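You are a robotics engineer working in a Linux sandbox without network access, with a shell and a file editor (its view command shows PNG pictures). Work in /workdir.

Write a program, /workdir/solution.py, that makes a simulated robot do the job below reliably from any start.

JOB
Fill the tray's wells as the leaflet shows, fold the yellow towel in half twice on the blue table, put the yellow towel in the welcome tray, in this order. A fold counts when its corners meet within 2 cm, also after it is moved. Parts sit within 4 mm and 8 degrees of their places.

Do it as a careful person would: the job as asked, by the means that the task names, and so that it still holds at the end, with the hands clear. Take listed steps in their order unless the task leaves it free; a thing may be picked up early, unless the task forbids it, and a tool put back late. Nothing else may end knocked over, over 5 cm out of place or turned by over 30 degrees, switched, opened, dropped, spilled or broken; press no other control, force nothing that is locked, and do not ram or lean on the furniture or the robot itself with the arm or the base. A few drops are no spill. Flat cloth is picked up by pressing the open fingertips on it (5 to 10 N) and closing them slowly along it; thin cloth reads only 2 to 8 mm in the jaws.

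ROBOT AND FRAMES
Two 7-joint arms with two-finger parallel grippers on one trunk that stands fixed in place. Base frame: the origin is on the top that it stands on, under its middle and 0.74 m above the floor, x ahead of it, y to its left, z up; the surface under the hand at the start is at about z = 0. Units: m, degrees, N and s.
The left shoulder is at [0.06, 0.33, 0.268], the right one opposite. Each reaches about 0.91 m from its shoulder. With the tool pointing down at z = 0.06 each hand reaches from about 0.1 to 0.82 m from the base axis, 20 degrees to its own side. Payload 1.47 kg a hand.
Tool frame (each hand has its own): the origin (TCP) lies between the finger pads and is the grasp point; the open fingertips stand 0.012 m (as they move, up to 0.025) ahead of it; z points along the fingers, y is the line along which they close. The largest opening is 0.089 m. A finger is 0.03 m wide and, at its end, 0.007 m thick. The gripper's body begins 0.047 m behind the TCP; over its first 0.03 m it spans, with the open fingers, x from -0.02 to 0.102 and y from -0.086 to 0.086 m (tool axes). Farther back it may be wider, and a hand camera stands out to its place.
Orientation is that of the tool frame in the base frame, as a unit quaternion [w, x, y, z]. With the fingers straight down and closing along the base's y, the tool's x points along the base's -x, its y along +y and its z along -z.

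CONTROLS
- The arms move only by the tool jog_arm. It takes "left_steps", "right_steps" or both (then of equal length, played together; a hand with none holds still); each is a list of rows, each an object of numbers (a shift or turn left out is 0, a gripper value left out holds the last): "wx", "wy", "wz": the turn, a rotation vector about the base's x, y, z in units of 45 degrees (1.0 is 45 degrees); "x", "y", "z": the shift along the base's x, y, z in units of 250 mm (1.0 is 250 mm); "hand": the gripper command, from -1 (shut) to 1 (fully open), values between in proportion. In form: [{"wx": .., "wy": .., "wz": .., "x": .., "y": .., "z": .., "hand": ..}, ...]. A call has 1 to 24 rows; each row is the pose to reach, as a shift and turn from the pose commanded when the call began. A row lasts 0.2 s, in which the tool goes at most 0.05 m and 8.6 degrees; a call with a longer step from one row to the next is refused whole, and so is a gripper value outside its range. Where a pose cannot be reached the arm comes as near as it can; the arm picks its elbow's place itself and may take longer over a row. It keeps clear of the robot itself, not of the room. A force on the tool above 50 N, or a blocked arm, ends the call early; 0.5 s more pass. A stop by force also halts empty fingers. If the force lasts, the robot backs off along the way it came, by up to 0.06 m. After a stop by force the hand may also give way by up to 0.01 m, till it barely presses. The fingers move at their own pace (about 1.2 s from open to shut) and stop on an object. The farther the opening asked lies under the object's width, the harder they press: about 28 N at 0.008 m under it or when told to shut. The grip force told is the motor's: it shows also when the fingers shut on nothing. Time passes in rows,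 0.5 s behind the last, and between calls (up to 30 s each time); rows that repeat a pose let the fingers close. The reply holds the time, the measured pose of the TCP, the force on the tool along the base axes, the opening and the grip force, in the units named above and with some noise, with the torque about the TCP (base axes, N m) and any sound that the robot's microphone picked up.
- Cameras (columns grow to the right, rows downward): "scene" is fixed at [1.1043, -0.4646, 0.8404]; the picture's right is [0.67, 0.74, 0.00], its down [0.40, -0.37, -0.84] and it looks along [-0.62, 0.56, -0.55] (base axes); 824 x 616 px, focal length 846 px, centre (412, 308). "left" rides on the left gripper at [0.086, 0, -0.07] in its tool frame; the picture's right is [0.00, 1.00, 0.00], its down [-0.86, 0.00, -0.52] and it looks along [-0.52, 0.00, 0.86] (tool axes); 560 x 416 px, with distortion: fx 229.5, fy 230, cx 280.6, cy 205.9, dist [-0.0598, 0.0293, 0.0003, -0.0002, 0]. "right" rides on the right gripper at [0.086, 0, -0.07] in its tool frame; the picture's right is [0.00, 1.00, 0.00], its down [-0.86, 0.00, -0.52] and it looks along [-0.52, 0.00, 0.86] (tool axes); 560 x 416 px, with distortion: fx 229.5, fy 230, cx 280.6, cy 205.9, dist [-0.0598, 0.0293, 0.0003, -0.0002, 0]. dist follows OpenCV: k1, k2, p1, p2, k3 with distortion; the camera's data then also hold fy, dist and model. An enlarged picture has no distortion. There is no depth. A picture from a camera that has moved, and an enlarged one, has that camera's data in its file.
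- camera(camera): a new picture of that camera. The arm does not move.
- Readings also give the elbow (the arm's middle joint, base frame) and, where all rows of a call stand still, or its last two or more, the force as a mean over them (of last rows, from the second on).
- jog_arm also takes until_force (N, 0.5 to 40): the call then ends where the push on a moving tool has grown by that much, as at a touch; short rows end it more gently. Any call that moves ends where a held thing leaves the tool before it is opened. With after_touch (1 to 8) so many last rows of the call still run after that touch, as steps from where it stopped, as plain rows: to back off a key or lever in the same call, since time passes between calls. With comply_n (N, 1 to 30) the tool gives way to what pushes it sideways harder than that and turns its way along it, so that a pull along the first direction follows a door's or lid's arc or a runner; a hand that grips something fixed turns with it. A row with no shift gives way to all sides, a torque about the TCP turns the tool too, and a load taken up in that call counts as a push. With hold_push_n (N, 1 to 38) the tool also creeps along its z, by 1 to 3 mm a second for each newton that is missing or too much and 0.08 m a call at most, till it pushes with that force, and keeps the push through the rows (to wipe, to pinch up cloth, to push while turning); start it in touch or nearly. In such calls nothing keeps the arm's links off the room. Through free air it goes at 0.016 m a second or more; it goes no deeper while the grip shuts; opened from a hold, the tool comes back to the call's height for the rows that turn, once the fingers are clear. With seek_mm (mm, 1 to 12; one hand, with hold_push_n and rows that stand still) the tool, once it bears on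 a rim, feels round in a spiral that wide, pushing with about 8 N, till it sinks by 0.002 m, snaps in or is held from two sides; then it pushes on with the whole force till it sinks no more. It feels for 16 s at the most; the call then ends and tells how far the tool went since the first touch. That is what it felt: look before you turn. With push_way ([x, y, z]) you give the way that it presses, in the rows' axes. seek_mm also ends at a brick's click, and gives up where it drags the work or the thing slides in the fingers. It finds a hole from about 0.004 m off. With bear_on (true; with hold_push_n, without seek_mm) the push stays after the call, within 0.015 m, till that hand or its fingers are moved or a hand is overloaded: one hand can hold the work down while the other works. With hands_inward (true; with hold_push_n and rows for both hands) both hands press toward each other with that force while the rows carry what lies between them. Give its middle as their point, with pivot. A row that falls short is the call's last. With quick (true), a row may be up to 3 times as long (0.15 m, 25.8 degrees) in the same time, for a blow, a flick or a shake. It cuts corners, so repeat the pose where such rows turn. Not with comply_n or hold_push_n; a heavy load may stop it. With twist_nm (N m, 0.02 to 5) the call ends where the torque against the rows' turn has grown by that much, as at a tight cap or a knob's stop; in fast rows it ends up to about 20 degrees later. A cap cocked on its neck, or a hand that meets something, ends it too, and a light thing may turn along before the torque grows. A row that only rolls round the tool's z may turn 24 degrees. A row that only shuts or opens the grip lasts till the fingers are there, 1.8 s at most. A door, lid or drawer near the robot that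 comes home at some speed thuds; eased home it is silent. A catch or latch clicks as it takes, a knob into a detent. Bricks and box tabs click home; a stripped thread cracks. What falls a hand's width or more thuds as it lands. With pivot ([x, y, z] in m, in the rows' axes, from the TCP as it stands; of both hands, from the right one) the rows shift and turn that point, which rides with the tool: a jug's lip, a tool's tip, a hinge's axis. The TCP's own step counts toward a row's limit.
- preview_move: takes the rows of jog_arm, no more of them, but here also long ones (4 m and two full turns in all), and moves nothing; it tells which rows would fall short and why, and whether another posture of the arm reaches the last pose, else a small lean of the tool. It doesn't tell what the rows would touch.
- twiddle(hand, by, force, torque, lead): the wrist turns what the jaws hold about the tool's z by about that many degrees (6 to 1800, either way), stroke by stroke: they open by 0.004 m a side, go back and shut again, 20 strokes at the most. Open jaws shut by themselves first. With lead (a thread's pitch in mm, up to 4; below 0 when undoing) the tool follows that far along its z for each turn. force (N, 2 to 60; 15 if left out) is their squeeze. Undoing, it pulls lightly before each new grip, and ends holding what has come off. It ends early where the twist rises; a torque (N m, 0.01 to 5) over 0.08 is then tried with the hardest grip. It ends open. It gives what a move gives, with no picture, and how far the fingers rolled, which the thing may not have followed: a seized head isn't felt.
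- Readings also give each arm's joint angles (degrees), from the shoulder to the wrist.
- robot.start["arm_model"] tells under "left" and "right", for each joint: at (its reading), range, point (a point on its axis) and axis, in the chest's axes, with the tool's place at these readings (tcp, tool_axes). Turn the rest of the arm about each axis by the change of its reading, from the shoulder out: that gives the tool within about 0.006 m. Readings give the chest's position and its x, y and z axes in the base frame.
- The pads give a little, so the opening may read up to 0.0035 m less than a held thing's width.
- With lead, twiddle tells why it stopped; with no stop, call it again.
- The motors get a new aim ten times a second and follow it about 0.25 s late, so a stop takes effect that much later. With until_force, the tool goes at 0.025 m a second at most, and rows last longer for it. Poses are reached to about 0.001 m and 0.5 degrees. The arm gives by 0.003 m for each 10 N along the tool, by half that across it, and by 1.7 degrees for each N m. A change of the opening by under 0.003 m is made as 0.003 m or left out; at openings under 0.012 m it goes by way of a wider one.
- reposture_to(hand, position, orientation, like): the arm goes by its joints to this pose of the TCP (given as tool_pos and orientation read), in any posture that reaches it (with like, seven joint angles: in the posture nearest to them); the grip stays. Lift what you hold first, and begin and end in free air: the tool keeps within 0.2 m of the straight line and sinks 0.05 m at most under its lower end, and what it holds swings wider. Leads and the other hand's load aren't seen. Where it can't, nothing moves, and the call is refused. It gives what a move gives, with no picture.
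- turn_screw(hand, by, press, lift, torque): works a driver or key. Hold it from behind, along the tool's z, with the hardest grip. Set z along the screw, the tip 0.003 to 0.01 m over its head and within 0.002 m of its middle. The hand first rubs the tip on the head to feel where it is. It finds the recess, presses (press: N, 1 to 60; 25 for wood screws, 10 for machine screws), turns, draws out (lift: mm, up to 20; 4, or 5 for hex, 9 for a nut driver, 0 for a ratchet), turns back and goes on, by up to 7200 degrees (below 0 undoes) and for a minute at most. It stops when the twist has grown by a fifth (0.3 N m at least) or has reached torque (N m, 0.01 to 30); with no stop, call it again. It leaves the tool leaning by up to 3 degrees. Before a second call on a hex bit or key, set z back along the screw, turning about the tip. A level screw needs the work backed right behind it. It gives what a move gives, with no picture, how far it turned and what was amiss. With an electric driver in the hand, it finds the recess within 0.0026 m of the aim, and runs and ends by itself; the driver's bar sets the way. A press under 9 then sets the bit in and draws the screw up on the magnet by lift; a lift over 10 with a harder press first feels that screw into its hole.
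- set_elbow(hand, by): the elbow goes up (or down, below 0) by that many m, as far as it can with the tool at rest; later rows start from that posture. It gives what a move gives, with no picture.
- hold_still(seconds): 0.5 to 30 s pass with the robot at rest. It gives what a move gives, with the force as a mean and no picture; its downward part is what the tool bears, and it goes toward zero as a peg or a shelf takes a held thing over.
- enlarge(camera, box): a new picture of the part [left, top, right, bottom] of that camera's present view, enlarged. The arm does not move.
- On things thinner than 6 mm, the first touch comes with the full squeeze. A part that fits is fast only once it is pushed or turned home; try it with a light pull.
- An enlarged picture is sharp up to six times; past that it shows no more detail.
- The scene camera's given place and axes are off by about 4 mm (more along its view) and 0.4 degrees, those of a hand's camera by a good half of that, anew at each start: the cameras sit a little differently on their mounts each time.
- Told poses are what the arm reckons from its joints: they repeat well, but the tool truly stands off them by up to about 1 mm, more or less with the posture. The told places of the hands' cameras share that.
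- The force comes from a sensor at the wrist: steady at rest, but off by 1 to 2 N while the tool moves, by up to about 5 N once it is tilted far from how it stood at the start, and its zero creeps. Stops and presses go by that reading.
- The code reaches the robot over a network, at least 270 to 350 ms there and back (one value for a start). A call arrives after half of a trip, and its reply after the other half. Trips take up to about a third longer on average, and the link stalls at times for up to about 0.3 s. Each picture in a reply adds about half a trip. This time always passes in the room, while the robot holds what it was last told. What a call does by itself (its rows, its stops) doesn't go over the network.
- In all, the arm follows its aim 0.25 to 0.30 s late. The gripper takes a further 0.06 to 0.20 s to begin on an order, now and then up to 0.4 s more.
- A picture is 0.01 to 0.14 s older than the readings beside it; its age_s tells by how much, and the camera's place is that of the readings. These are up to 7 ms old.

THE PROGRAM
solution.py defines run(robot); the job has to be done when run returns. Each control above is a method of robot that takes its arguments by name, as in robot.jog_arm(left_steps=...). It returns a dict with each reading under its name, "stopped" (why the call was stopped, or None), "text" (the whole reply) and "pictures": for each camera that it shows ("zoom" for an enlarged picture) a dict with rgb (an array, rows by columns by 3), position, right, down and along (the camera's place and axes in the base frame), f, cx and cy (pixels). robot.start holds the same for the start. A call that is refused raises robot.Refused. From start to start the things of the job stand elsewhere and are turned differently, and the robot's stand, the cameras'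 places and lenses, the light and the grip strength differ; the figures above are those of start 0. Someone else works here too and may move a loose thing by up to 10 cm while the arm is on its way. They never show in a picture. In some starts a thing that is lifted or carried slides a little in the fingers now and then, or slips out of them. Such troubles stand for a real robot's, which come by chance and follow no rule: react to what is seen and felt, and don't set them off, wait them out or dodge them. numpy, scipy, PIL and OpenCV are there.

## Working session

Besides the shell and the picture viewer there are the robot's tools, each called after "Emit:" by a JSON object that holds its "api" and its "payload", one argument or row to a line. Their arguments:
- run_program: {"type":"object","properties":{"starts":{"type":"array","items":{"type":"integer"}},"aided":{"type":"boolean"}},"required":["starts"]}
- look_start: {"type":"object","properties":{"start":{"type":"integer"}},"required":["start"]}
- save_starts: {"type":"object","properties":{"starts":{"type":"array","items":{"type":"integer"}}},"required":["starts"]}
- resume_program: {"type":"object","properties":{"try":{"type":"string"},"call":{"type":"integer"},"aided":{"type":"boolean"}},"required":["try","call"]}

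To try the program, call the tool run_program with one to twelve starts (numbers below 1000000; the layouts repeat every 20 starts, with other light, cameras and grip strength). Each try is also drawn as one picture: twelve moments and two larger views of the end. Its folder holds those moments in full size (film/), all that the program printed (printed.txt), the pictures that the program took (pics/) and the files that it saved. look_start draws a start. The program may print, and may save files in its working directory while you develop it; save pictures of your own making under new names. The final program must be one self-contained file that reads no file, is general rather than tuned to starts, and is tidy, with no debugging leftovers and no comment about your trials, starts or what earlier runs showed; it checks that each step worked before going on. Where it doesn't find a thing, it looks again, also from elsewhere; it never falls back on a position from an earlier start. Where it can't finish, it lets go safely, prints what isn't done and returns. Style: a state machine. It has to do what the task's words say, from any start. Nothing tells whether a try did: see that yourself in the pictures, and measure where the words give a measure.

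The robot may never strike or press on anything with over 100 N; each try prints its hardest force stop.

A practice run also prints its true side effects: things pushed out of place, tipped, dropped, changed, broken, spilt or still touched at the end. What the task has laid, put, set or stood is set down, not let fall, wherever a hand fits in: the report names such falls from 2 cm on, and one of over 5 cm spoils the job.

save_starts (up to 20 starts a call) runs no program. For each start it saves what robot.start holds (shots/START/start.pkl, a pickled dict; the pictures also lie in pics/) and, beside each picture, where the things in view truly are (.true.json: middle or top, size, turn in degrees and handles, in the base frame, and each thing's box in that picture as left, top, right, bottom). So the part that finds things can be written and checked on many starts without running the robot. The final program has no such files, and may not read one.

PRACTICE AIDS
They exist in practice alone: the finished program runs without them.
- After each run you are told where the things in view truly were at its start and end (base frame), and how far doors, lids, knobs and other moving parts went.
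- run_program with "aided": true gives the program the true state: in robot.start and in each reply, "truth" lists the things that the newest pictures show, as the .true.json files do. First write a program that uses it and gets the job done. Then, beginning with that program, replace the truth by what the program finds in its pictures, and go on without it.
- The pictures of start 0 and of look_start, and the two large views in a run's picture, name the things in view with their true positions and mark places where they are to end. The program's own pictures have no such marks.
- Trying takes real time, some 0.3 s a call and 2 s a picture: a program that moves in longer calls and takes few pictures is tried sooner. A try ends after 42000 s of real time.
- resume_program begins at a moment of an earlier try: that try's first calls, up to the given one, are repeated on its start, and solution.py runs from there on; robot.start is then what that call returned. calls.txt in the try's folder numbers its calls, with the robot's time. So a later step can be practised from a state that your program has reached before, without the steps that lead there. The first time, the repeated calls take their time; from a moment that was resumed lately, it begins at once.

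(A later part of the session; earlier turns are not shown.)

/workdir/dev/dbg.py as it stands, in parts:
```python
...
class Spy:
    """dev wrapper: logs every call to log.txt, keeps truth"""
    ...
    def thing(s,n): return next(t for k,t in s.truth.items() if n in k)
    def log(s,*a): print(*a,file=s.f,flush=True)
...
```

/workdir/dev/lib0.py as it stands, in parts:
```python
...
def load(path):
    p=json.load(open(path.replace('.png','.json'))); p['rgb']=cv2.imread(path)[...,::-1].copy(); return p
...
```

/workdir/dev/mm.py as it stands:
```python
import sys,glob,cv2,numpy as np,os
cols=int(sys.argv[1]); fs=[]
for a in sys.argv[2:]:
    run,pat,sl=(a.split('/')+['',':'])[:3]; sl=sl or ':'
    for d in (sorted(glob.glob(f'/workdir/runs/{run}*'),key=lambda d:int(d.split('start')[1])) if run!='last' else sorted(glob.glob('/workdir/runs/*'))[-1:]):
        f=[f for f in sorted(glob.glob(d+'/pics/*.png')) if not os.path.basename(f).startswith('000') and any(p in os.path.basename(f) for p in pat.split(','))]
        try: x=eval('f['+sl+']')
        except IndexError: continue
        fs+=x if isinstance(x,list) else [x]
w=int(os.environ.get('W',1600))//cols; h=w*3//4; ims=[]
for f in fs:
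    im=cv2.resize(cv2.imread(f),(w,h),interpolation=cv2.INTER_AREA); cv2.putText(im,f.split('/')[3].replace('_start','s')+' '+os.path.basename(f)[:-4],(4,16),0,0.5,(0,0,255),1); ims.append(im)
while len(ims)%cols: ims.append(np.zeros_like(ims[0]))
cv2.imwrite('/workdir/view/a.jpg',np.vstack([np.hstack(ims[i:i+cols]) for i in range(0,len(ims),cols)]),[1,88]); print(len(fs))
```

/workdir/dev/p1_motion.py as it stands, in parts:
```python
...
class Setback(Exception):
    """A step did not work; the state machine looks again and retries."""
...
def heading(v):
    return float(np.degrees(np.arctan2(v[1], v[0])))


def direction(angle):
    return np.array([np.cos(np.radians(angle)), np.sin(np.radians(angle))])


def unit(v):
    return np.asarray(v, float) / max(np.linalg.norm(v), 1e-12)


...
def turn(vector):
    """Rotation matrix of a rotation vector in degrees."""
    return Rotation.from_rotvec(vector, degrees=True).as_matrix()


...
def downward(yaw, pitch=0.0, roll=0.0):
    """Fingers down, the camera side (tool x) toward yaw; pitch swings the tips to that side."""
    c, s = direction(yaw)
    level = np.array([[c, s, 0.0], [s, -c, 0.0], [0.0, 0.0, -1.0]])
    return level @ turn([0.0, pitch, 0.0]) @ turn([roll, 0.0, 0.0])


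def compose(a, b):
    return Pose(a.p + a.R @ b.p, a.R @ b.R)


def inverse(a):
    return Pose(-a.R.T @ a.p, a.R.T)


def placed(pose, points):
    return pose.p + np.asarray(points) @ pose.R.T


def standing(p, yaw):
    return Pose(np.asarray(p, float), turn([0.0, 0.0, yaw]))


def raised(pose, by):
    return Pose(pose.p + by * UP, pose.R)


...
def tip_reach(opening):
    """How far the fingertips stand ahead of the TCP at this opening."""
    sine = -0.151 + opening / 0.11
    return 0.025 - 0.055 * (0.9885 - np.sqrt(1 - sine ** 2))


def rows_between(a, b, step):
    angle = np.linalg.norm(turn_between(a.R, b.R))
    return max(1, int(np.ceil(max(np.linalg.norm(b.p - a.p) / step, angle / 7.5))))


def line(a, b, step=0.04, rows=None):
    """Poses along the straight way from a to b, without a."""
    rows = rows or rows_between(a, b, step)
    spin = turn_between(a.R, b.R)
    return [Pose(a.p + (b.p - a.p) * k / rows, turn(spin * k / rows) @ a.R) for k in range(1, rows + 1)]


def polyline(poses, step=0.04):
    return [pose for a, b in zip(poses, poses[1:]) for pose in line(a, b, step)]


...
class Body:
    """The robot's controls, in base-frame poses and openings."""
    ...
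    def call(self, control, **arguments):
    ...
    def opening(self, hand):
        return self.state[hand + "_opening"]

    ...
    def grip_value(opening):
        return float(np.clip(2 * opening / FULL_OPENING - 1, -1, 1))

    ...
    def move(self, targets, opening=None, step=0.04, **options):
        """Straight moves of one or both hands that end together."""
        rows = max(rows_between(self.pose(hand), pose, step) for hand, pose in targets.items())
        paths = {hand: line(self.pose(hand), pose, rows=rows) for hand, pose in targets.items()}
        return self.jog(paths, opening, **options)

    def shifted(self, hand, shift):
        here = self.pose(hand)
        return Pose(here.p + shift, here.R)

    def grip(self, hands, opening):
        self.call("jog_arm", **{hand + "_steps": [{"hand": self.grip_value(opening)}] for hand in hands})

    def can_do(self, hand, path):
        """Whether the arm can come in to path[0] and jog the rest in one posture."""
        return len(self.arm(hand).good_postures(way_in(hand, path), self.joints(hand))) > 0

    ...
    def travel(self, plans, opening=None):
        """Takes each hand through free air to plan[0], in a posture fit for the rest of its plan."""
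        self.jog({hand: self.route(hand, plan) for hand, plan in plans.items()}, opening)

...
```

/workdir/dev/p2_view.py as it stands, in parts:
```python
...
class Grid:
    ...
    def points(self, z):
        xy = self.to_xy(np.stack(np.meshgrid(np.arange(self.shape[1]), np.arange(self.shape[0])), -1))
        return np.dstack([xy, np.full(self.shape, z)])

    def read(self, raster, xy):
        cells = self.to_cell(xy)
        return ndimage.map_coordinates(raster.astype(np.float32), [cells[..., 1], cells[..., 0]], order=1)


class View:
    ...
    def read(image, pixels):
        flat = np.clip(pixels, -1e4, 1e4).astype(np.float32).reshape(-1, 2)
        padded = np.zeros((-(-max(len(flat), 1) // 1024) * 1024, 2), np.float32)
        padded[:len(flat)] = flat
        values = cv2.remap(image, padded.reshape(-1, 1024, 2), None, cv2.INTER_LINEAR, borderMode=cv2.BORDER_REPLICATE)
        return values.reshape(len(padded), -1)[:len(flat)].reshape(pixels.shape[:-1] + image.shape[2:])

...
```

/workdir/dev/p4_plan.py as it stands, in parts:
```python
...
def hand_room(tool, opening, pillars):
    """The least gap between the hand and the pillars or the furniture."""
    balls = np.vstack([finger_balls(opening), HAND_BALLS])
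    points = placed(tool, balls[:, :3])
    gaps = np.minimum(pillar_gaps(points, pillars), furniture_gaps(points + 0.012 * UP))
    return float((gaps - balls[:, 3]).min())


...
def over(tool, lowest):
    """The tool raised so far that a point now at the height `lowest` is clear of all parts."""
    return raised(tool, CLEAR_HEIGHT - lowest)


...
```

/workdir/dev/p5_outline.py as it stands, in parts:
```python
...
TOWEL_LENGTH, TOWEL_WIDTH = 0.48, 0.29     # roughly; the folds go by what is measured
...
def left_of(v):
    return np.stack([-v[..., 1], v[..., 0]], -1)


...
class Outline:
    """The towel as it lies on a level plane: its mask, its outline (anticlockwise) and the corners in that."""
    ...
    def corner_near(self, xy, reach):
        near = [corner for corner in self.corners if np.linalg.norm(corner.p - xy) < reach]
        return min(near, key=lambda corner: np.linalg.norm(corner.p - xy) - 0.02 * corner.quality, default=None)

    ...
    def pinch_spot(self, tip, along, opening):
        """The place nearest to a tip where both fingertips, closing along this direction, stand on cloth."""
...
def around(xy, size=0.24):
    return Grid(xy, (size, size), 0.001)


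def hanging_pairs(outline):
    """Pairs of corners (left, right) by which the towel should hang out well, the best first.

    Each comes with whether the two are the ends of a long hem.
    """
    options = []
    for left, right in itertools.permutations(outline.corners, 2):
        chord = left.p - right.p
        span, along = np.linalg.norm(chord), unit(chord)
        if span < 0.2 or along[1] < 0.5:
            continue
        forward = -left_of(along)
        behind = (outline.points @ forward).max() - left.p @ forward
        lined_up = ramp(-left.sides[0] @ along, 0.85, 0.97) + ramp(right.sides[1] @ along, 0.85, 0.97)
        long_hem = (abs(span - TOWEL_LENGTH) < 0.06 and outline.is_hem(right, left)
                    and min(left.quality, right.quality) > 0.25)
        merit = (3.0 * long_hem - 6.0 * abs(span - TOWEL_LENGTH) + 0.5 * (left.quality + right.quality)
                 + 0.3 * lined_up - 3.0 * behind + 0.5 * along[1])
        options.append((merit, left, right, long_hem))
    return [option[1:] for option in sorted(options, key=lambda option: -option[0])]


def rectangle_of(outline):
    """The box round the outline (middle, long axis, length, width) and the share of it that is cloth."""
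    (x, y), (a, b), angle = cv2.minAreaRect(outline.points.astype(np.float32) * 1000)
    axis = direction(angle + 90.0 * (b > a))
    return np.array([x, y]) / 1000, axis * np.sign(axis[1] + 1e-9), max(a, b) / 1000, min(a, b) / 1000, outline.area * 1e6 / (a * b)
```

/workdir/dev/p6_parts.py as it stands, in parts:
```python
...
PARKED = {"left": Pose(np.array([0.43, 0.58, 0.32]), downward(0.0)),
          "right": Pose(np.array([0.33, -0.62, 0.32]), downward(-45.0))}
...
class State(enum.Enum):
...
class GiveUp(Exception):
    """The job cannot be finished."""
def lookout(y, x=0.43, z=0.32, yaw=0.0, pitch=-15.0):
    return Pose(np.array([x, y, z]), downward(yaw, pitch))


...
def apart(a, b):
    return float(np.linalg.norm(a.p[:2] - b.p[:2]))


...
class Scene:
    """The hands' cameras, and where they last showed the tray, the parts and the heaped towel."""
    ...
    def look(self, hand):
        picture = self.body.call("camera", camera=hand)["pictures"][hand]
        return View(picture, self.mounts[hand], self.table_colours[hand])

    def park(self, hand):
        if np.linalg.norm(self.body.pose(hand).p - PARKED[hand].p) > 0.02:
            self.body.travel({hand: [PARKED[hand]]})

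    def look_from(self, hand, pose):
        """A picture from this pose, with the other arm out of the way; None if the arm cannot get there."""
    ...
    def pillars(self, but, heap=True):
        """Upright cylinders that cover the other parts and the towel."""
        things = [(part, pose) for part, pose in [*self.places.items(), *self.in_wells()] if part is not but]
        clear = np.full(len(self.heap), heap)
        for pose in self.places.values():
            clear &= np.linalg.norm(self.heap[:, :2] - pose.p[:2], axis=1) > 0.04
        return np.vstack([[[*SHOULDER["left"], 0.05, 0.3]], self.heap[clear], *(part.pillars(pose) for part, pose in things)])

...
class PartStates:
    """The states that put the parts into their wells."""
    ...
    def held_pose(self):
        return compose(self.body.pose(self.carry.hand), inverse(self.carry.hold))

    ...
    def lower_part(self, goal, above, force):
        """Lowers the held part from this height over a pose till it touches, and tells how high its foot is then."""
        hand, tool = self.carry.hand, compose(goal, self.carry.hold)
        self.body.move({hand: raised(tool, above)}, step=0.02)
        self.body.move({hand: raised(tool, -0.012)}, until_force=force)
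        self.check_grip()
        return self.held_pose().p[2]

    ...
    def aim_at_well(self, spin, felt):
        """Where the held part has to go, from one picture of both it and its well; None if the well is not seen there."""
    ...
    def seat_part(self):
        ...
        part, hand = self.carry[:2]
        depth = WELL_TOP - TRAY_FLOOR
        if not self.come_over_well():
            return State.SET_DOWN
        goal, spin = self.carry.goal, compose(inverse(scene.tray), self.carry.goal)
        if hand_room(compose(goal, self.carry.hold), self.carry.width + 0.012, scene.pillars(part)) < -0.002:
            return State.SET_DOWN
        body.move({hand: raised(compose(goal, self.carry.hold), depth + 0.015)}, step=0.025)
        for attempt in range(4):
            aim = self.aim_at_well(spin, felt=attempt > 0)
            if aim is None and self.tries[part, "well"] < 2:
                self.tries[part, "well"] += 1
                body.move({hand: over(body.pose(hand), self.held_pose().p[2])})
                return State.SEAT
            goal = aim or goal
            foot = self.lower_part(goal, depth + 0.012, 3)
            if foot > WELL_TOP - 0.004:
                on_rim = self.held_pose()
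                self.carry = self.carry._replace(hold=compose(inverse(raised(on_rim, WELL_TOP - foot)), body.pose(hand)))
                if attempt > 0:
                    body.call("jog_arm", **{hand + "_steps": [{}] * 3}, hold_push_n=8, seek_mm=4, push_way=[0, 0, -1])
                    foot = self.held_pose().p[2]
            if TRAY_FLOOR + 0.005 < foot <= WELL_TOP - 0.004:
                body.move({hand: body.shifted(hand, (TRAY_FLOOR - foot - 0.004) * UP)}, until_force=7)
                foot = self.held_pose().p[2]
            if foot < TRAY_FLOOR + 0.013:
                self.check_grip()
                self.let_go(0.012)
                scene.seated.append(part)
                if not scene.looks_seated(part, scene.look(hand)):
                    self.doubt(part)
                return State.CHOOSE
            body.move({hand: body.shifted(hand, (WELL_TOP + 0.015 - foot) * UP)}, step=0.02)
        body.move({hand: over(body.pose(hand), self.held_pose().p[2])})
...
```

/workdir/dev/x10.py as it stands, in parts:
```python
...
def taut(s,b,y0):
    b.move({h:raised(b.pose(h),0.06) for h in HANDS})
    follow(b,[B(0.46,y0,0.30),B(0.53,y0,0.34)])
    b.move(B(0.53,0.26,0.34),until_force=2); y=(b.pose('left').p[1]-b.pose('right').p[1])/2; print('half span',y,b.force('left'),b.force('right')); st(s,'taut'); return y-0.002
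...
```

```bash
cd /workdir/dev; python3 - <<'EOF'
p='p6_parts.py'; s=open(p).read()
old=s[s.index("        for attempt in range(4):\n            aim = self.aim_at_well"):s.index("            if foot < TRAY_FLOOR + 0.013:")]
new='''        on_rim = False
        for attempt in range(4):
            aim = self.aim_at_well(spin, felt=on_rim)
            if aim is None and self.tries[part, "well"] < 2:
                self.tries[part, "well"] += 1
                body.move({hand: over(body.pose(hand), self.held_pose().p[2])})
                return State.SEAT
            goal = aim or goal
            foot = self.lower_part(goal, depth + 0.012, 3)
            on_rim = foot > WELL_TOP - 0.007
            if on_rim:
                felt = raised(self.held_pose(), WELL_TOP - foot)
                self.carry = self.carry._replace(hold=compose(inverse(felt), body.pose(hand)))
                if attempt > 0:
                    body.call("jog_arm", **{hand + "_steps": [{"z": 0.0}] * 3}, hold_push_n=8, seek_mm=4, push_way=[0, 0, -1])
            elif foot > TRAY_FLOOR + 0.005:
                body.move({hand: body.shifted(hand, (TRAY_FLOOR - foot - 0.004) * UP)}, until_force=7)
            foot = self.held_pose().p[2]
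'''
s=s.replace(old,new); open(p,'w').write(s)
p='p5_outline.py'; s=open(p).read()
s=s.replace("if span < 0.2 or along[1] < 0.5:","if span < 0.24 or along[1] < 0.5:")
open(p,'w').write(s)
EOF
cat > p7_towel.py <<'EOF'
from p6_parts import *
TUNE = dict(stagger=0.011, landing=0.026)
#<
# ----------------------------------------------------------------------------
# Taking hold of cloth
# ----------------------------------------------------------------------------

HOLDS_CLOTH = 0.003          # the least opening that cloth leaves in the jaws
ONE_LAYER = 0.0082           # the most that a single layer leaves

# The inner fingertip stays on the anchor while the outer one comes `inward` and rolls the cloth up against it.
# R: the tool's orientation; opening, closed: before and after; step: how much higher the inner fingertip stands
Pinch = namedtuple("Pinch", "anchor inward R opening closed step")


def pinch_pose(pinch, opening, height):
    """The tool's pose with the inner fingertip at this height over the anchor."""
    lean = min(np.degrees(np.arctan2(pinch.step, opening)), 20.0)
    R = turn(lean * np.cross(at(pinch.inward, 0.0), UP)) @ pinch.R
    inner = np.sign(R[:2, 1] @ pinch.inward)
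    return Pose(at(pinch.anchor, height) - R @ [0.0, inner * opening / 2, tip_reach(opening)], R)


def pinch_path(pinch, then=()):
    hover = pinch_pose(pinch, pinch.opening, 0.08)
    return [hover] + polyline([hover, pinch_pose(pinch, pinch.opening, 0.005), pinch_pose(pinch, pinch.closed, 0.005), *then])


def forward_of(along):
    """The direction square to this one that points away from the robot."""
    return left_of(along) * -np.sign(along[1])


def corner_pinch(outline, tip, inward, pitch, opening=0.045):
    spot = outline.pinch_spot(tip, inward, opening)
    return Pinch(spot + opening / 2 * inward, inward, downward(heading(forward_of(inward)), pitch), opening, 0.005, 0.0)


class ClothHands:
    """Pinching cloth up from the table and laying it down again."""

    def __init__(self, body):
        self.body = body

    def holding(self):
        return [hand for hand in HANDS if HOLDS_CLOTH <= self.body.opening(hand) < 0.028]

    def check(self, hands):
        for hand in hands:
            if hand not in self.holding():
                raise Setback(f"the {hand} hand has lost the towel")

    def work_fingers(self, pinches, openings, push):
        """Presses on the cloth and takes the jaws through these shares of their openings, the inner fingers at rest."""
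        steps = {}
        for hand, pinch in pinches.items():
            poses = [pinch_pose(pinch, pinch.closed + share * (pinch.opening - pinch.closed), 0.0) for share in openings]
            steps[hand + "_steps"] = [{**row, "z": 0.7 * row["z"], "hand": self.body.grip_value(share * pinch.opening)}
                                      for row, share in zip(self.body.rows(hand, poses, here=poses[0]), openings)]
        stopped = self.body.call("jog_arm", hold_push_n=push, **steps)["stopped"]
        if stopped:
            raise Setback(stopped.split(";")[0])

    @staticmethod
    def stroke(pinches):
        return np.linspace(0.0, 1.0, 1 + round(max(pinch.opening for pinch in pinches.values()) / 0.012)).tolist()

    def take(self, pinches):
        self.body.move({hand: pinch_pose(pinch, pinch.opening, 0.035) for hand, pinch in pinches.items()})
        for hand, pinch in pinches.items():
            self.body.move({hand: pinch_pose(pinch, pinch.opening, -0.006)}, step=0.005, until_force=5)
        self.work_fingers(pinches, [1.0, *self.stroke(pinches)[::-1], 0.0, 0.0], 8)

    def unroll(self, pinches):
        """Sets the held cloth down and undoes the pinches, so that no pleat stays."""
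        for hand in pinches:
            self.body.move({hand: self.body.shifted(hand, -0.03 * UP)}, step=0.005, until_force=2)
        self.work_fingers(pinches, self.stroke(pinches), 3)

    def follow(self, stations):
        """Carries the cloth through these poses, both hands in step if there are two."""
        paths = {hand: [self.body.pose(hand)] for hand in stations[0]}
        for station in stations:
            rows = max(rows_between(paths[hand][-1], pose, 0.04) for hand, pose in station.items())
            for hand, pose in station.items():
                paths[hand] += line(paths[hand][-1], pose, rows=rows)
        self.body.jog({hand: path[1:] for hand, path in paths.items()})
        self.check(paths)

    def rise(self, hands, shift):
        self.body.move({hand: self.body.shifted(hand, shift) for hand in hands})


# ----------------------------------------------------------------------------
# States: the towel
# ----------------------------------------------------------------------------

# (x, z, pitch) of both hands: from hanging in front of the table, back over its edge and down
HANGING = (0.53, 0.34, 0.0)
HALF_LAID = [(0.53, 0.28, 0.0), (0.45, 0.23, 0.0), (0.36, 0.17, -6.0), (0.29, 0.13, -10.0)]
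LAID = [(0.27, 0.12, -14.0), (0.215, 0.045, -20.0)]


class TowelStates:
    """The states that spread the towel, fold it twice and put it into the tray."""

    def __init__(self, body, scene):
        self.body, self.scene = body, scene
        self.cloth = ClothHands(body)
        self.outline = None
        self.choice = None       # the corners to take and the hands' pitches there
        self.areas = []          # how much of the table the towel covered after each spreading
        self.ends = None         # the front corners (left, right) of the folded towel
        self.folds = 0
        self.tries = Counter()

    @property
    def centre(self):
        """The y about which the towel is worked, clear of the tray."""
        corners = placed(self.scene.tray, [at(TRAY_HALF * signs, 0.0) for signs in itertools.product((-1, 1), repeat=2)])
        return float(np.clip(corners[:, 1].min() - 0.36, -0.06, 0.0))

    def abreast(self, half_span, x, z, pitch):
        return {hand: lookout(self.centre + SIDE[hand] * half_span, x, z, pitch=pitch) for hand in HANDS}

    def go_both(self, plans, opening):
        self.body.side_by_side = True
        self.body.travel(plans, opening)

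    def overview(self):
        self.go_both({hand: [pose] for hand, pose in self.abreast(0.17, 0.45, 0.33, -15.0).items()}, 0.045)
        self.outline = Outline([self.scene.look(hand) for hand in HANDS])
        return self.outline

    def close_up(self, hand, spot, level=0.004):
        return Outline([self.scene.look(hand)], around(spot), level)

    def view_towel(self):
        """Decides from the towel's outline how to go on with it."""
        self.folds = 0
        self.tries["view"] += 1
        if self.tries["view"] > 30:
            raise GiveUp("the towel could not be folded")
        outline = self.overview()
        if outline.area < 0.008:
            view = self.scene.look_from("left", PARKED["left"])
            self.outline = outline = Outline([view] if view else [])
            if outline.area < 0.008:
                raise GiveUp("the towel is not on the table")
        self.areas.append(outline.area)
        stuck = len(self.areas) > 3 and max(self.areas[-3:]) < max(self.areas[:-3]) + 0.005
        if stuck and len(self.areas) > 6:
            self.areas = []
            return State.DRAW_OUT
        options = []
        for left, right, long_hem in hanging_pairs(outline)[:6]:
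            along = unit(left.p - right.p)
            pitches = {hand: self.pitch_for(hand, tip.p, -SIDE[hand] * along) for hand, tip in zip(HANDS, (left, right))}
            if None not in pitches.values():
                options.append(({"left": left.p, "right": right.p}, pitches, long_hem))
                if len(options) > stuck or long_hem:
                    break
        if not options:
            return State.DRAW_OUT
        *self.choice, long_hem = options[-1]
        return State.FIRST_FOLD if long_hem else State.SPREAD

    def pitch_for(self, hand, tip, inward):
        for pitch in (0.0, -15.0, 15.0):
            pinch = corner_pinch(self.outline, tip, inward, pitch)
            if self.body.can_do(hand, pinch_path(pinch, [pinch_pose(pinch, 0.005, 0.1)])):
                return pitch
        return None

    def take_corners(self, tips, pitches, inwards, one_layer):
        """Pinches the towel at these tips. Returns the pinches, or None if it does not lie as it did."""
        body = self.body
        pinches = {hand: corner_pinch(self.outline, tips[hand], inwards[hand], pitches[hand]) for hand in tips}
        self.go_both({hand: pinch_path(pinch) for hand, pinch in pinches.items()}, 0.045)
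        todo, openings = list(tips), dict.fromkeys(tips, 0.045)
        for _ in range(3):
            for hand in todo:
                near = self.close_up(hand, tips[hand])
                corner = near.corner_near(tips[hand], 0.03)
                if not near.real.any() or np.linalg.norm(near.points[near.real] - tips[hand], axis=1).min() > 0.02:
                    return None
                pinches[hand] = corner_pinch(near, corner.p if corner else tips[hand], inwards[hand], pitches[hand], openings[hand])
            self.cloth.take({hand: pinches[hand] for hand in todo})
            doubled = [hand for hand in todo if one_layer and body.opening(hand) > ONE_LAYER and openings[hand] > 0.035]
            todo = [hand for hand in todo if hand not in self.cloth.holding() or hand in doubled]
            if not todo:
                return pinches
            for hand in todo:
                openings[hand] += -0.008 if hand in doubled else 0.007
                if hand in doubled:
                    self.cloth.unroll({hand: pinches[hand]})
                body.grip([hand], openings[hand])
            body.move({hand: pinch_path(pinches[hand])[0] for hand in todo})
        raise Setback("the towel's corner could not be pinched")

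    def hang_out(self, one_layer):
        """Takes the chosen corners and hangs the towel out taut. Returns the pinches and half the hands' span."""
        body = self.body
        tips, pitches = self.choice
        along = unit(tips["left"] - tips["right"])
        pinches = self.take_corners(tips, pitches, {hand: -SIDE[hand] * along for hand in HANDS}, one_layer)
        if pinches is None:
            raise Setback("the towel has been moved")
        half = max(0.1, apart(body.pose("left"), body.pose("right")) / 2 - 0.005)
        self.cloth.follow([{hand: body.shifted(hand, 0.07 * UP) for hand in HANDS},
                           self.abreast(half, 0.45, 0.3, 0.0), self.abreast(half, *HANGING)])
        body.move(self.abreast(0.3, *HANGING), until_force=2)
        half = apart(body.pose("left"), body.pose("right")) / 2 - 0.002
        self.cloth.check(HANDS)
        return pinches, half

    def lay_back(self, half, stations):
        self.cloth.follow([self.abreast(min(half, 0.23) if x < 0.3 else half, x, z, pitch) for x, z, pitch in stations])
        self.body.grip(HANDS, 0.05)
        self.cloth.rise(HANDS, [-0.01, 0.0, 0.08])
        return State.VIEW_TOWEL

    def spread_towel(self):
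        _, half = self.hang_out(one_layer=False)
        return self.lay_back(half, HALF_LAID[:-1] + LAID)

    def draw_towel_out(self):
        """Lifts the towel by one tip, so that it falls open, and draws it out along the table."""
        outline = self.outline
        tips = [corner.p for corner in sorted(outline.corners, key=lambda corner: -corner.quality)]
        tips += [outline.points[(outline.points @ way).argmax()] for way in direction(np.arange(0.0, 360.0, 45.0)).T]
        self.tries["draw"] += 1
        self.body.side_by_side = False
        for tip in np.roll(tips, 1 - self.tries["draw"], 0):
            hand = "left" if tip[1] > outline.middle[1] else "right"
            inward = unit(outline.middle - tip + [0.0, 1e-6])
            self.scene.park(OTHER[hand])
            pitch = self.pitch_for(hand, tip, inward)
            if pitch is not None:
                if self.take_corners({hand: tip}, {hand: pitch}, {hand: inward}, one_layer=True) is None:
                    break
                self.trail(hand)
                break
        return State.VIEW_TOWEL

    def trail(self, hand):
        """Lifts what one hand holds high over the table's middle and lays it down toward that hand's side."""
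        here = self.body.pose(hand)
        stations = [(-0.14, 0.36), (-0.14, 0.46), (-0.08, 0.34), (0.06, 0.2), (0.25, 0.06)]
        path = [Pose(at(here.p, max(here.p[2], 0.2)), here.R)]
        path += [lookout(self.centre + SIDE[hand] * y, 0.36, z, pitch=0.0) for y, z in stations]
        self.cloth.follow([{hand: pose} for pose in path])
        self.body.grip([hand], 0.05)
        self.cloth.rise([hand], 0.1 * UP)

    def make_first_fold(self):
        """Lays the hanging towel's lower half on the table and the held hem on the lower one."""
        pinches, half = self.hang_out(one_layer=True)
        self.cloth.follow([self.abreast(half, *station) for station in HALF_LAID + [(0.35, 0.115, 10.0)]])
        lower = {}
        for hand in HANDS:
            expected = np.array([0.45, self.centre + SIDE[hand] * TOWEL_LENGTH / 2])
            lower[hand] = self.close_up(hand, expected, 0.003).corner_near(expected, 0.07)
        if None in lower.values() or min(corner.quality for corner in lower.values()) < 0.2:
            return self.lay_back(half, LAID)
        chord = lower["left"].p - lower["right"].p
        along, middle = unit(chord), (lower["left"].p + lower["right"].p) / 2
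        if abs(np.linalg.norm(chord) - TOWEL_LENGTH) > 0.03 or abs(along[0]) > 0.1:
            return self.lay_back(half, LAID)

        ahead = forward_of(along)
        R = downward(heading(ahead))
        middle = middle + TUNE["stagger"] * along
        self.cloth.follow([{hand: Pose(at(middle - back * ahead + SIDE[hand] * half * along, z), R) for hand in HANDS}
                           for back, z in ((0.08, 0.1), (0.04, 0.07), (0.018, 0.042))])
        self.cloth.unroll({hand: Pinch(middle, -SIDE[hand] * along, R, 0.055, 0.005, 0.0) for hand in HANDS})
        self.cloth.rise(HANDS, 0.08 * UP)
        self.ends = {hand: corner.p for hand, corner in lower.items()}
        self.folds = 1
        return State.CHECK_STRIP

    def check_strip(self):
        for hand in HANDS:
            corner = self.close_up(hand, self.ends[hand], 0.006).corner_near(self.ends[hand], 0.04)
            if corner:
                self.ends[hand] = corner.p
        _, _, length, width, fill = rectangle_of(self.overview())
        print(f"strip: {length:.3f} by {width:.3f}, fill {fill:.2f}")
        if abs(length - TOWEL_LENGTH) > 0.04 or abs(width - TOWEL_WIDTH / 2) > 0.025 or fill < 0.85:
            return State.VIEW_TOWEL
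        return State.SECOND_FOLD

    def make_second_fold(self):
        """Scoops one end of the strip up and turns it over on to the other end."""
        body = self.body
        body.side_by_side = False
        for hand in HANDS:
            self.scene.park(OTHER[hand])
            pinch, path = self.second_fold_plan(hand)
            if body.can_do(hand, pinch_path(pinch, path)):
                break
        else:
            raise Setback("neither hand reaches along the strip")
        body.travel({hand: pinch_path(pinch, path)}, pinch.opening)
        start = self.ends[OTHER[hand]]
        corner = self.close_up(hand, start, 0.006).corner_near(start, 0.012)
        if corner is None:
            raise Setback("the towel has been moved")
        self.cloth.take({hand: pinch})
        self.cloth.check([hand])
        self.cloth.follow([{hand: pose} for pose in path])
        body.grip([hand], 0.04)
        self.cloth.rise([hand], at(0.07 * pinch.inward, 0.04))
        self.folds = 2
        return State.CHECK_PACKET

    def second_fold_plan(self, hand):
        start, end = self.ends[OTHER[hand]], self.ends[hand]
        length, along = np.linalg.norm(end - start), unit(end - start)
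        ahead = forward_of(along)
        start, R = start - 0.055 * ahead, downward(heading(ahead))
        stations = [(0.07, 0.08, 10), (0.13, 0.16, 25), (0.52 * length, 0.215, 40), (0.72 * length, 0.18, 48),
                    (length - TUNE["landing"] - 0.035, 0.11, 48), (length - TUNE["landing"], 0.045, 48)]
        path = [Pose(at(start + way * along, z), turn(lean * np.cross(UP, at(along, 0.0))) @ R) for way, z, lean in stations]
        return Pinch(start + 0.056 * along, along, R, 0.06, 0.011, 0.004), path

    def check_packet(self):
        body = self.body
        hand = "left"
        self.scene.park("right")
        middle = self.ends["left"] - 0.12 * unit(self.ends["left"] - self.ends["right"])
        body.travel({hand: [lookout(middle[1] + 0.05, middle[0] - 0.02, 0.2)]}, 0.075)
        self.outline = Outline([self.scene.look(hand)], around(middle, 0.44), 0.012)
        _, _, length, width, fill = rectangle_of(self.outline)
        print(f"packet: {length:.3f} by {width:.3f}, fill {fill:.2f}")
        return State.STOW

    def stow_plans(self, pinch, reach):
        """Ways to lay the packet into the tray, as the poses from over the tray on."""
        tray, options = self.scene.tray, []
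        bed = placed(tray, [BED_MIDDLE, 0.0, 0.0])[:2]
        for way in (tray.R[:2, 1], -tray.R[:2, 1]):
            R = turn([0.0, 0.0, heading(way) - heading(-pinch.inward)]) @ pinch.R
            def pose(along, height):
                return pinch_pose(pinch._replace(anchor=bed + along * way, inward=-way, R=R), pinch.closed, height)
            path = [pose(-0.11, reach + 0.15), pose(-0.11, reach + 0.02), pose(-0.07, reach - 0.02), pose(0.0, 0.6 * reach),
                    pose(reach - 0.122, 0.035)]
            laid = pinch._replace(anchor=bed + (reach - 0.122) * way, inward=-way, R=R)
            room = min(hand_room(tool, 0.03, self.scene.pillars(None, False)) for tool in path)
            options.append((room, laid, path))
        return [option[1:] for option in sorted(options, key=lambda option: -option[0])]

    def stow_packet(self):
        """Scoops the packet's open end up, carries it hanging and lays it into the tray."""
        body, hand = self.body, "left"
        middle, along, length, _, _ = rectangle_of(self.outline)
        end = middle + length / 2 * along
        for facing in (forward_of(along), -forward_of(along)):
            pinch = Pinch(end - 0.069 * along, -along, downward(heading(facing)), 0.075, 0.02, 0.011)
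            lift = [pinch_pose(pinch._replace(anchor=pinch.anchor - back * along), 0.02, z)
                    for back, z in ((0.03, 0.09), (0.12, 0.19), (0.17, 0.26), (0.17, 0.34))]
            plans = [(laid, path) for laid, path in self.stow_plans(pinch, length - 0.069)
                     if body.can_do(hand, [path[0]] + polyline(path))]
            if plans and body.can_do(hand, pinch_path(pinch, lift)):
                break
        else:
            raise GiveUp("the left hand cannot lay the towel into the tray")
        body.travel({hand: pinch_path(pinch, lift)}, pinch.opening)
        self.scene.look(hand)
        self.cloth.take({hand: pinch})
        self.cloth.check([hand])
        self.cloth.follow([{hand: pose} for pose in lift])
        self.scene.look(hand)
        laid, path = plans[0]
        body.travel({hand: [path[0]] + polyline(path)})
        self.scene.look(hand)
        self.cloth.follow([{hand: pose} for pose in path[1:]])
        self.scene.look(hand)
        self.cloth.unroll({hand: laid})
        self.cloth.rise([hand], 0.14 * UP)
        return State.CHECK_STOWED

    def check_stowed(self):
        self.scene.look_from("left", PARKED["left"])
        return State.DONE

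    def recover(self):
        """After a setback: what is still held of the towel is laid on the table, and the hands rise."""
        body = self.body
        body.call("hold_still", seconds=0.5)
        holding = self.cloth.holding()
        high = [hand for hand in holding if body.pose(hand).p[2] > 0.08]
        if len(high) == 2:
            return self.lay_back(apart(body.pose("left"), body.pose("right")) / 2 - 0.005, HALF_LAID[2:-1] + LAID)
        low = [hand for hand in HANDS if hand not in high and body.pose(hand).p[2] < 0.12]
        if low:
            body.grip(low, 0.05)
            self.cloth.rise(low, 0.08 * UP)
        for hand in high:
            body.side_by_side = False
            self.scene.park(OTHER[hand])
            self.trail(hand)
        return State.VIEW_TOWEL


# ----------------------------------------------------------------------------
# The state machine
# ----------------------------------------------------------------------------

class Job:
    def __init__(self, robot, start):
        self.body = Body(robot)
        self.scene = Scene(self.body, start)
        self.parts = PartStates(self.body, self.scene)
        self.towel = TowelStates(self.body, self.scene)
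        self.stage = self.parts

    def step(self, state):
        if state is not State.RECOVER:
            self.stage = self.parts if hasattr(self.parts, state.value) else self.towel
        try:
            return getattr(self.stage, state.value)()
        except Setback as setback:
            print(f"{state.name}: {setback}")
            return State.RECOVER
EOF
cat > go.py <<'EOF'
"""dev driver"""
import os,pickle,traceback,time
from p7_towel import *
import p7_towel
from dbg import Spy
def start_no(): return int(os.getcwd().split('start')[-1].split('/')[0])
def cstr(s):
    t=s.thing('towel'); C=np.array(t['own_corners'])*1000
    return ' '.join('%d,%d,%d'%tuple(c) for c in C)+' o%.2f'%t['lies_open']
def drive(s,job,state,stop=(),limit=200,quiet=(State.CHOOSE,)):
    trail=[]; rec=0
    try:
        for _ in range(limit):
            if state is State.DONE or state in stop: break
            n0=s.n; s.log('#',state.name,s.n); nxt=job.step(state)
            c=job.parts.carry
            if job.stage is job.parts:
                if state not in quiet: trail.append(state.name[:3].lower()+(':'+c.part.name[:3]+c.hand[0] if state is State.TAKE else ''))
            else:
                if trail: print(' '.join(trail)); trail=[]
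                if state in(State.VIEW_TOWEL,State.CHECK_STRIP,State.CHECK_PACKET,State.CHECK_STOWED):
                    try: print(f"{n0}-{s.n} {state.name[:11]} {cstr(s)} > {nxt.name[:6]}")
                    except StopIteration: print(n0,state.name,'>',nxt.name)
            rec=rec+1 if nxt is State.RECOVER and state is State.RECOVER else 0
            if rec>3: break
            state=nxt
    except GiveUp as e: print('GIVEUP',e)
    except Exception: print(traceback.format_exc()[-900:])
    if trail: print(' '.join(trail))
    print('end',state.name,'call',s.n,'t',round(s.last['t']),'real',round(time.time()-s.t0))
def resumed(robot):
    s=Spy(robot); n=start_no()
    st=pickle.load(open(f'/workdir/starts/{n}.pkl','rb')); job=Job(s,st)
    s.camera(camera='scene'); t=s.thing('oak'); job.scene.tray=standing(at(t['centre'],0),t['yaw']); job.scene.seated=list(PARTS); job.stage=job.towel
    return s,job
def fresh(robot):
    os.makedirs('/workdir/starts',exist_ok=True); pickle.dump(dict(robot.start),open(f'/workdir/starts/{start_no()}.pkl','wb'))
    s=Spy(robot); return s,Job(s,robot.start)
EOF
cat > x16.py <<'EOF'
from go import *
def run(robot):
    s,job=fresh(robot); drive(s,job,State.SURVEY,stop=(State.VIEW_TOWEL,))
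EOF
python3 -c "import go"; cat > ../solution.py <<'EOF'
import sys
sys.path.insert(0,'/workdir/dev')
from x16 import run
EOF
ls ../runs | tail -3; mkdir -p ../starts; for i in $(seq 0 19); do cp ../shots/$i/start.pkl ../starts/$i.pkl; done
```

```text
027_start1
028_start1
029_start1
```

Emit:
{"api": "run_program", "payload": {
  "starts": [1,3,7,13,15,16,18,19],
  "aided": true
}}

```text
start 1: the program ran to its end; ended at 203 s after 113 calls; force stops 0; side effects: none; picture: runs/030_start1/film.png
truly, at the start (base frame, m): oak welcome tray middle [0.244, 0.678, 0.017], turned 78.0 degrees; blue tooth tumbler middle [0.172, 0.04, 0.043], turned -26.0 degrees; little shampoo bottle middle [0.265, 0.028, 0.039], turned 55.0 degrees; little gel bottle middle [0.367, -0.09, 0.043], turned -115.0 degrees; little lotion bottle middle [0.479, 0.158, 0.046], turned -24.0 degrees; wrapped rose soap middle [0.322, 0.038, 0.031], turned 79.0 degrees; yellow towel middle [0.284, 0.238, 0.022], its own corners [[0.196, 0.189, 0.009], [0.313, 0.321, 0.003], [0.296, 0.258, 0.064], [0.343, 0.087, 0.003]], 25% lying open; blue table top [0.17, 0.3, 0.0], turned 90.0 degrees; welcome tray top [0.251, 0.715, 0.006], turned 78.0 degrees
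truly, at the end (base frame, m): oak welcome tray middle [0.244, 0.678, 0.017], turned 78.0 degrees; blue tooth tumbler middle [0.109, 0.599, 0.049], turned 27.0 degrees; little shampoo bottle middle [0.175, 0.586, 0.045], turned -173.0 degrees; little gel bottle middle [0.226, 0.575, 0.049], turned -66.0 degrees; little lotion bottle middle [0.277, 0.564, 0.052], turned -13.0 degrees; wrapped rose soap middle [0.33, 0.554, 0.037], turned 78.0 degrees; yellow towel middle [0.284, 0.238, 0.022], its own corners [[0.196, 0.189, 0.009], [0.313, 0.321, 0.003], [0.296, 0.258, 0.064], [0.343, 0.087, 0.003]], 25% lying open; blue table top [0.17, 0.3, 0.0], turned 90.0 degrees; welcome tray top [0.252, 0.715, 0.006], turned 78.0 degrees
sur tak:tuml sea tak:shal sea tak:gell sea tak:lotl sea tak:soal sea che
end VIEW_TOWEL call 113 t 202 real 617

start 3: the program ran to its end; ended at 507 s after 292 calls; force stops 0; side effects: none; picture: runs/030_start3/film.png
truly, at the start (base frame, m): oak welcome tray middle [0.278, 0.709, 0.017], turned 125.0 degrees; blue tooth tumbler middle [0.201, 0.076, 0.043], turned -2.0 degrees; little shampoo bottle middle [0.461, 0.031, 0.039], turned 49.0 degrees; little gel bottle middle [0.186, -0.256, 0.043], turned 174.0 degrees; little lotion bottle middle [0.175, -0.148, 0.046], turned -123.0 degrees; wrapped rose soap middle [0.432, -0.107, 0.031], turned 125.0 degrees; yellow towel middle [0.329, 0.279, 0.022], its own corners [[0.257, 0.205, 0.01], [0.336, 0.366, 0.003], [0.34, 0.299, 0.065], [0.427, 0.148, 0.003]], 25% lying open; welcome tray top [0.256, 0.74, 0.006], turned 125.0 degrees
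truly, at the end (base frame, m): oak welcome tray middle [0.278, 0.709, 0.017], turned 125.0 degrees; blue tooth tumbler middle [0.242, 0.557, 0.049], turned 84.0 degrees; little shampoo bottle middle [0.297, 0.596, 0.045], turned 115.0 degrees; little gel bottle middle [0.329, 0.01, 0.043], turned -138.0 degrees; little lotion bottle middle [0.175, -0.148, 0.046], turned -123.0 degrees; wrapped rose soap middle [0.432, -0.107, 0.031], turned 125.0 degrees; yellow towel middle [0.329, 0.279, 0.022], its own corners [[0.257, 0.205, 0.01], [0.336, 0.366, 0.003], [0.34, 0.299, 0.065], [0.427, 0.148, 0.003]], 25% lying open; blue table top [0.17, 0.3, 0.0], turned 90.0 degrees; welcome tray top [0.256, 0.74, 0.006], turned 125.0 degrees
TAKE: the right arm has no safe way there
GIVEUP the gel could not be put into its well
sur sea tak:tuml sea tak:shal sea tak:gelr rec sea tak:gelr set tak:gelr set tak:gelr set tak:gelr set tak:gelr set tak:gelr set tak:gelr set tak:gelr set tak:gelr set tak:gelr set tak:gelr set tak:gelr set tak:gelr set
end CHOOSE call 292 t 507 real 1612

start 7: the program ran to its end; ended at 586 s after 333 calls; force stops 0; side effects: none; picture: runs/030_start7/film.png
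truly, at the start (base frame, m): oak welcome tray middle [0.259, 0.708, 0.017], turned -23.0 degrees; blue tooth tumbler middle [0.122, -0.016, 0.043], turned -131.0 degrees; little shampoo bottle middle [0.467, 0.087, 0.039], turned 137.0 degrees; little gel bottle middle [0.47, -0.152, 0.043], turned -100.0 degrees; little lotion bottle middle [0.299, 0.036, 0.046], turned -69.0 degrees; wrapped rose soap middle [0.261, -0.236, 0.031], turned -153.0 degrees; yellow towel middle [0.303, 0.252, 0.022], its own corners [[0.211, 0.206, 0.009], [0.332, 0.335, 0.003], [0.331, 0.266, 0.062], [0.358, 0.098, 0.003]], 26% lying open; blue table top [0.17, 0.3, 0.0], turned 90.0 degrees; welcome tray top [0.294, 0.693, 0.006], turned -23.0 degrees
truly, at the end (base frame, m): oak welcome tray middle [0.259, 0.709, 0.017], turned -23.0 degrees; blue tooth tumbler middle [0.209, 0.856, 0.049], turned 167.0 degrees; little shampoo bottle middle [0.183, 0.795, 0.045], turned 57.0 degrees; little gel bottle middle [0.161, 0.746, 0.049], turned -159.0 degrees; little lotion bottle middle [0.142, 0.699, 0.052], turned -138.0 degrees; wrapped rose soap middle [0.319, -0.003, 0.031], turned -127.0 degrees; yellow towel middle [0.303, 0.252, 0.022], its own corners [[0.211, 0.206, 0.009], [0.332, 0.335, 0.003], [0.331, 0.266, 0.062], [0.358, 0.098, 0.003]], 26% lying open; blue table top [0.17, 0.3, 0.0], turned 90.0 degrees; welcome tray top [0.294, 0.694, 0.006], turned -23.0 degrees
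TAKE: stopped in row 8 (left hand): the held thing left the tool
TAKE: stopped in row 8 (right hand): the held thing left the tool
GIVEUP the soap could not be put into its well
sur tak:tuml sea tak:shal sea tak:gell sea tak:lotl tak:lotl sea tak:soal rec sea tak:soar set tak:soar set tak:soar set tak:soar set tak:soar set tak:soar set tak:soar set tak:soar set tak:soar set tak:soar rec sea sea
end CHOOSE call 333 t 586 real 1801

start 13: the program ran to its end; ended at 226 s after 124 calls; force stops 0; side effects: none; picture: runs/030_start13/film.png
truly, at the start (base frame, m): oak welcome tray middle [0.267, 0.703, 0.017], turned 8.0 degrees; blue tooth tumbler middle [0.44, -0.139, 0.043], turned -30.0 degrees; little shampoo bottle middle [0.325, -0.061, 0.039], turned 120.0 degrees; little gel bottle middle [0.428, 0.031, 0.043], turned 80.0 degrees; little lotion bottle middle [0.353, -0.204, 0.046], turned -16.0 degrees; wrapped rose soap middle [0.476, 0.057, 0.031], turned 74.0 degrees; yellow towel middle [0.368, 0.191, 0.023], its own corners [[0.289, 0.127, 0.009], [0.384, 0.276, 0.003], [0.38, 0.21, 0.065], [0.447, 0.05, 0.003]], 25% lying open; welcome tray top [0.305, 0.709, 0.006], turned 8.0 degrees
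truly, at the end (base frame, m): oak welcome tray middle [0.268, 0.701, 0.017], turned 7.0 degrees; blue tooth tumbler middle [0.15, 0.803, 0.049], turned -82.0 degrees; little shampoo bottle middle [0.14, 0.72, 0.046], turned 154.0 degrees; little gel bottle middle [0.166, 0.684, 0.049], turned 17.0 degrees; little lotion bottle middle [0.172, 0.633, 0.052], turned -34.0 degrees; wrapped rose soap middle [0.179, 0.578, 0.037], turned 8.0 degrees; yellow towel middle [0.368, 0.191, 0.023], its own corners [[0.289, 0.127, 0.009], [0.384, 0.276, 0.003], [0.38, 0.21, 0.065], [0.447, 0.05, 0.003]], 25% lying open; blue table top [0.17, 0.3, 0.0], turned 90.0 degrees; welcome tray top [0.306, 0.706, 0.006], turned 7.0 degrees
sur tak:tuml sea tak:shal sea tak:gell sea tak:lotl sea tak:soal sea che
end VIEW_TOWEL call 124 t 225 real 755

start 15: the program ran to its end; ended at 214 s after 130 calls; force stops 0; side effects: none; picture: runs/030_start15/film.png
truly, at the start (base frame, m): oak welcome tray middle [0.271, 0.617, 0.017], turned -125.0 degrees; blue tooth tumbler middle [0.369, -0.002, 0.043], turned 28.0 degrees; little shampoo bottle middle [0.119, 0.052, 0.039], turned -55.0 degrees; little gel bottle middle [0.172, -0.123, 0.043], turned 168.0 degrees; little lotion bottle middle [0.38, -0.089, 0.046], turned -132.0 degrees; wrapped rose soap middle [0.308, -0.125, 0.031], turned 90.0 degrees; yellow towel middle [0.27, 0.221, 0.022], its own corners [[0.19, 0.161, 0.009], [0.289, 0.306, 0.003], [0.283, 0.238, 0.066], [0.344, 0.077, 0.003]], 25% lying open; blue table top [0.17, 0.3, 0.0], turned 90.0 degrees; welcome tray top [0.25, 0.586, 0.006], turned -125.0 degrees
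truly, at the end (base frame, m): oak welcome tray middle [0.271, 0.617, 0.017], turned -125.0 degrees; blue tooth tumbler middle [0.425, 0.637, 0.049], turned -139.0 degrees; little shampoo bottle middle [0.37, 0.675, 0.045], turned -175.0 degrees; little gel bottle middle [0.326, 0.705, 0.049], turned 28.0 degrees; little lotion bottle middle [0.284, 0.734, 0.052], turned 63.0 degrees; wrapped rose soap middle [0.24, 0.765, 0.037], turned -125.0 degrees; yellow towel middle [0.27, 0.221, 0.022], its own corners [[0.19, 0.161, 0.009], [0.289, 0.306, 0.003], [0.283, 0.238, 0.066], [0.344, 0.077, 0.003]], 25% lying open; blue table top [0.17, 0.3, 0.0], turned 90.0 degrees; welcome tray top [0.25, 0.586, 0.006], turned -125.0 degrees
sur tak:tuml sea tak:shal sea tak:gell sea tak:lotl sea tak:soal sea che
end VIEW_TOWEL call 130 t 213 real 730

start 16: the program ran to its end; ended at 264 s after 147 calls; force stops 0; side effects: none; picture: runs/030_start16/film.png
truly, at the start (base frame, m): oak welcome tray middle [0.245, 0.663, 0.017], turned -13.0 degrees; blue tooth tumbler middle [0.191, -0.031, 0.043], turned 49.0 degrees; little shampoo bottle middle [0.366, -0.19, 0.039], turned -7.0 degrees; little gel bottle middle [0.293, -0.229, 0.043], turned 1.0 degrees; little lotion bottle middle [0.428, 0.33, 0.046], turned 33.0 degrees; wrapped rose soap middle [0.201, -0.158, 0.031], turned 164.0 degrees; yellow towel middle [0.276, 0.247, 0.022], its own corners [[0.206, 0.172, 0.009], [0.276, 0.337, 0.003], [0.279, 0.273, 0.064], [0.379, 0.121, 0.003]], 26% lying open; welcome tray top [0.282, 0.655, 0.006], turned -13.0 degrees
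truly, at the end (base frame, m): oak welcome tray middle [0.244, 0.662, 0.017], turned -12.0 degrees; blue tooth tumbler middle [0.167, 0.797, 0.049], turned 0.0 degrees; little shampoo bottle middle [0.152, 0.733, 0.045], turned -8.0 degrees; little gel bottle middle [0.142, 0.68, 0.049], turned -24.0 degrees; little lotion bottle middle [0.13, 0.631, 0.052], turned -58.0 degrees; wrapped rose soap middle [0.119, 0.578, 0.037], turned 168.0 degrees; yellow towel middle [0.276, 0.247, 0.022], its own corners [[0.206, 0.172, 0.009], [0.276, 0.337, 0.003], [0.279, 0.273, 0.064], [0.379, 0.121, 0.003]], 26% lying open; blue table top [0.17, 0.3, 0.0], turned 90.0 degrees; welcome tray top [0.281, 0.654, 0.006], turned -12.0 degrees
SEAT: jog_arm was refused: row 4 steps farther than a row can; nothing moved
sur tak:tuml sea tak:shal sea tak:gell sea rec set tak:gell sea tak:lotl sea tak:soal sea che
end VIEW_TOWEL call 147 t 263 real 842

start 18: the program ran to its end; ended at 380 s after 221 calls; force stops 0; side effects: none; picture: runs/030_start18/film.png
truly, at the start (base frame, m): oak welcome tray middle [0.266, 0.59, 0.017], turned -77.0 degrees; blue tooth tumbler middle [0.226, 0.0, 0.043], turned 136.0 degrees; little shampoo bottle middle [0.402, -0.003, 0.039], turned 85.0 degrees; little gel bottle middle [0.339, -0.134, 0.043], turned -49.0 degrees; little lotion bottle middle [0.212, 0.119, 0.046], turned 17.0 degrees; wrapped rose soap middle [0.097, -0.037, 0.031], turned -98.0 degrees; yellow towel middle [0.27, 0.196, 0.025], its own corners [[0.199, 0.173, 0.004], [0.293, 0.278, 0.003], [0.248, 0.229, 0.074], [0.352, 0.054, 0.003]], 22% lying open; welcome tray top [0.275, 0.553, 0.006], turned -77.0 degrees
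truly, at the end (base frame, m): oak welcome tray middle [0.266, 0.59, 0.017], turned -77.0 degrees; blue tooth tumbler middle [0.355, 0.718, 0.049], turned 43.0 degrees; little shampoo bottle middle [0.29, 0.703, 0.045], turned -50.0 degrees; little gel bottle middle [0.239, 0.692, 0.049], turned -156.0 degrees; little lotion bottle middle [0.188, 0.679, 0.052], turned 1.0 degrees; wrapped rose soap middle [0.136, 0.666, 0.037], turned 104.0 degrees; yellow towel middle [0.27, 0.196, 0.025], its own corners [[0.199, 0.173, 0.004], [0.293, 0.278, 0.003], [0.248, 0.229, 0.074], [0.352, 0.054, 0.003]], 22% lying open; blue table top [0.17, 0.3, 0.0], turned 90.0 degrees; welcome tray top [0.275, 0.553, 0.006], turned -77.0 degrees
TAKE: stopped in row 8 (right hand): the held thing left the tool
SEAT: stopped in row 10 (left hand): the held thing left the tool
sur tak:tuml sea tak:tumr rec sea tak:tuml sea tak:shal sea tak:gell sea tak:lotl sea tak:lotl sea tak:soal sea rec sea tak:soal set tak:soal sea che
end VIEW_TOWEL call 221 t 380 real 1188

start 19: the program ran to its end; ended at 217 s after 131 calls; force stops 0; side effects: none; picture: runs/030_start19/film.png
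truly, at the start (base frame, m): oak welcome tray middle [0.265, 0.619, 0.017], turned -120.0 degrees; blue tooth tumbler middle [0.43, -0.15, 0.043], turned -102.0 degrees; little shampoo bottle middle [0.25, -0.104, 0.039], turned 91.0 degrees; little gel bottle middle [0.433, 0.112, 0.043], turned -59.0 degrees; little lotion bottle middle [0.206, 0.055, 0.046], turned -45.0 degrees; wrapped rose soap middle [0.411, 0.006, 0.031], turned -58.0 degrees; yellow towel middle [0.269, 0.237, 0.022], its own corners [[0.184, 0.179, 0.009], [0.289, 0.323, 0.003], [0.279, 0.256, 0.067], [0.341, 0.091, 0.003]], 26% lying open; blue table top [0.17, 0.3, 0.0], turned 90.0 degrees; welcome tray top [0.246, 0.586, 0.006], turned -120.0 degrees
truly, at the end (base frame, m): oak welcome tray middle [0.265, 0.619, 0.017], turned -119.0 degrees; blue tooth tumbler middle [0.417, 0.652, 0.049], turned 106.0 degrees; little shampoo bottle middle [0.359, 0.686, 0.045], turned -57.0 degrees; little gel bottle middle [0.312, 0.711, 0.049], turned 125.0 degrees; little lotion bottle middle [0.268, 0.737, 0.052], turned 160.0 degrees; wrapped rose soap middle [0.221, 0.764, 0.037], turned 60.0 degrees; yellow towel middle [0.269, 0.237, 0.022], its own corners [[0.184, 0.179, 0.009], [0.289, 0.323, 0.003], [0.279, 0.256, 0.067], [0.341, 0.091, 0.003]], 26% lying open; blue table top [0.17, 0.3, 0.0], turned 90.0 degrees; welcome tray top [0.246, 0.586, 0.006], turned -119.0 degrees
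sur tak:tuml sea tak:shal sea tak:gell sea tak:lotl sea tak:soal sea che
end VIEW_TOWEL call 131 t 217 real 725
```

```bash
cd /workdir/dev; python3 mm.py 3 030_start13//-6: ; grep -n "^#" ../runs/030_start13/log.txt | tr '\n' ' '; ./lg 030_start13 200 | sed -n '/TAKE 2[0-9]/,/TAKE 5[0-9]/p' | head -40
```

```text
6
1:# SURVEY 0 16:# CHOOSE 14 17:# TAKE 14 25:# SEAT 21 44:# CHOOSE 39 45:# TAKE 39 53:# SEAT 46 68:# CHOOSE 60 69:# TAKE 60 77:# SEAT 67 88:# CHOOSE 77 89:# TAKE 77 98:# SEAT 85 110:# CHOOSE 96 111:# TAKE 96 119:# SEAT 103 135:# CHOOSE 118 136:# CHECK_WELLS 118 
```

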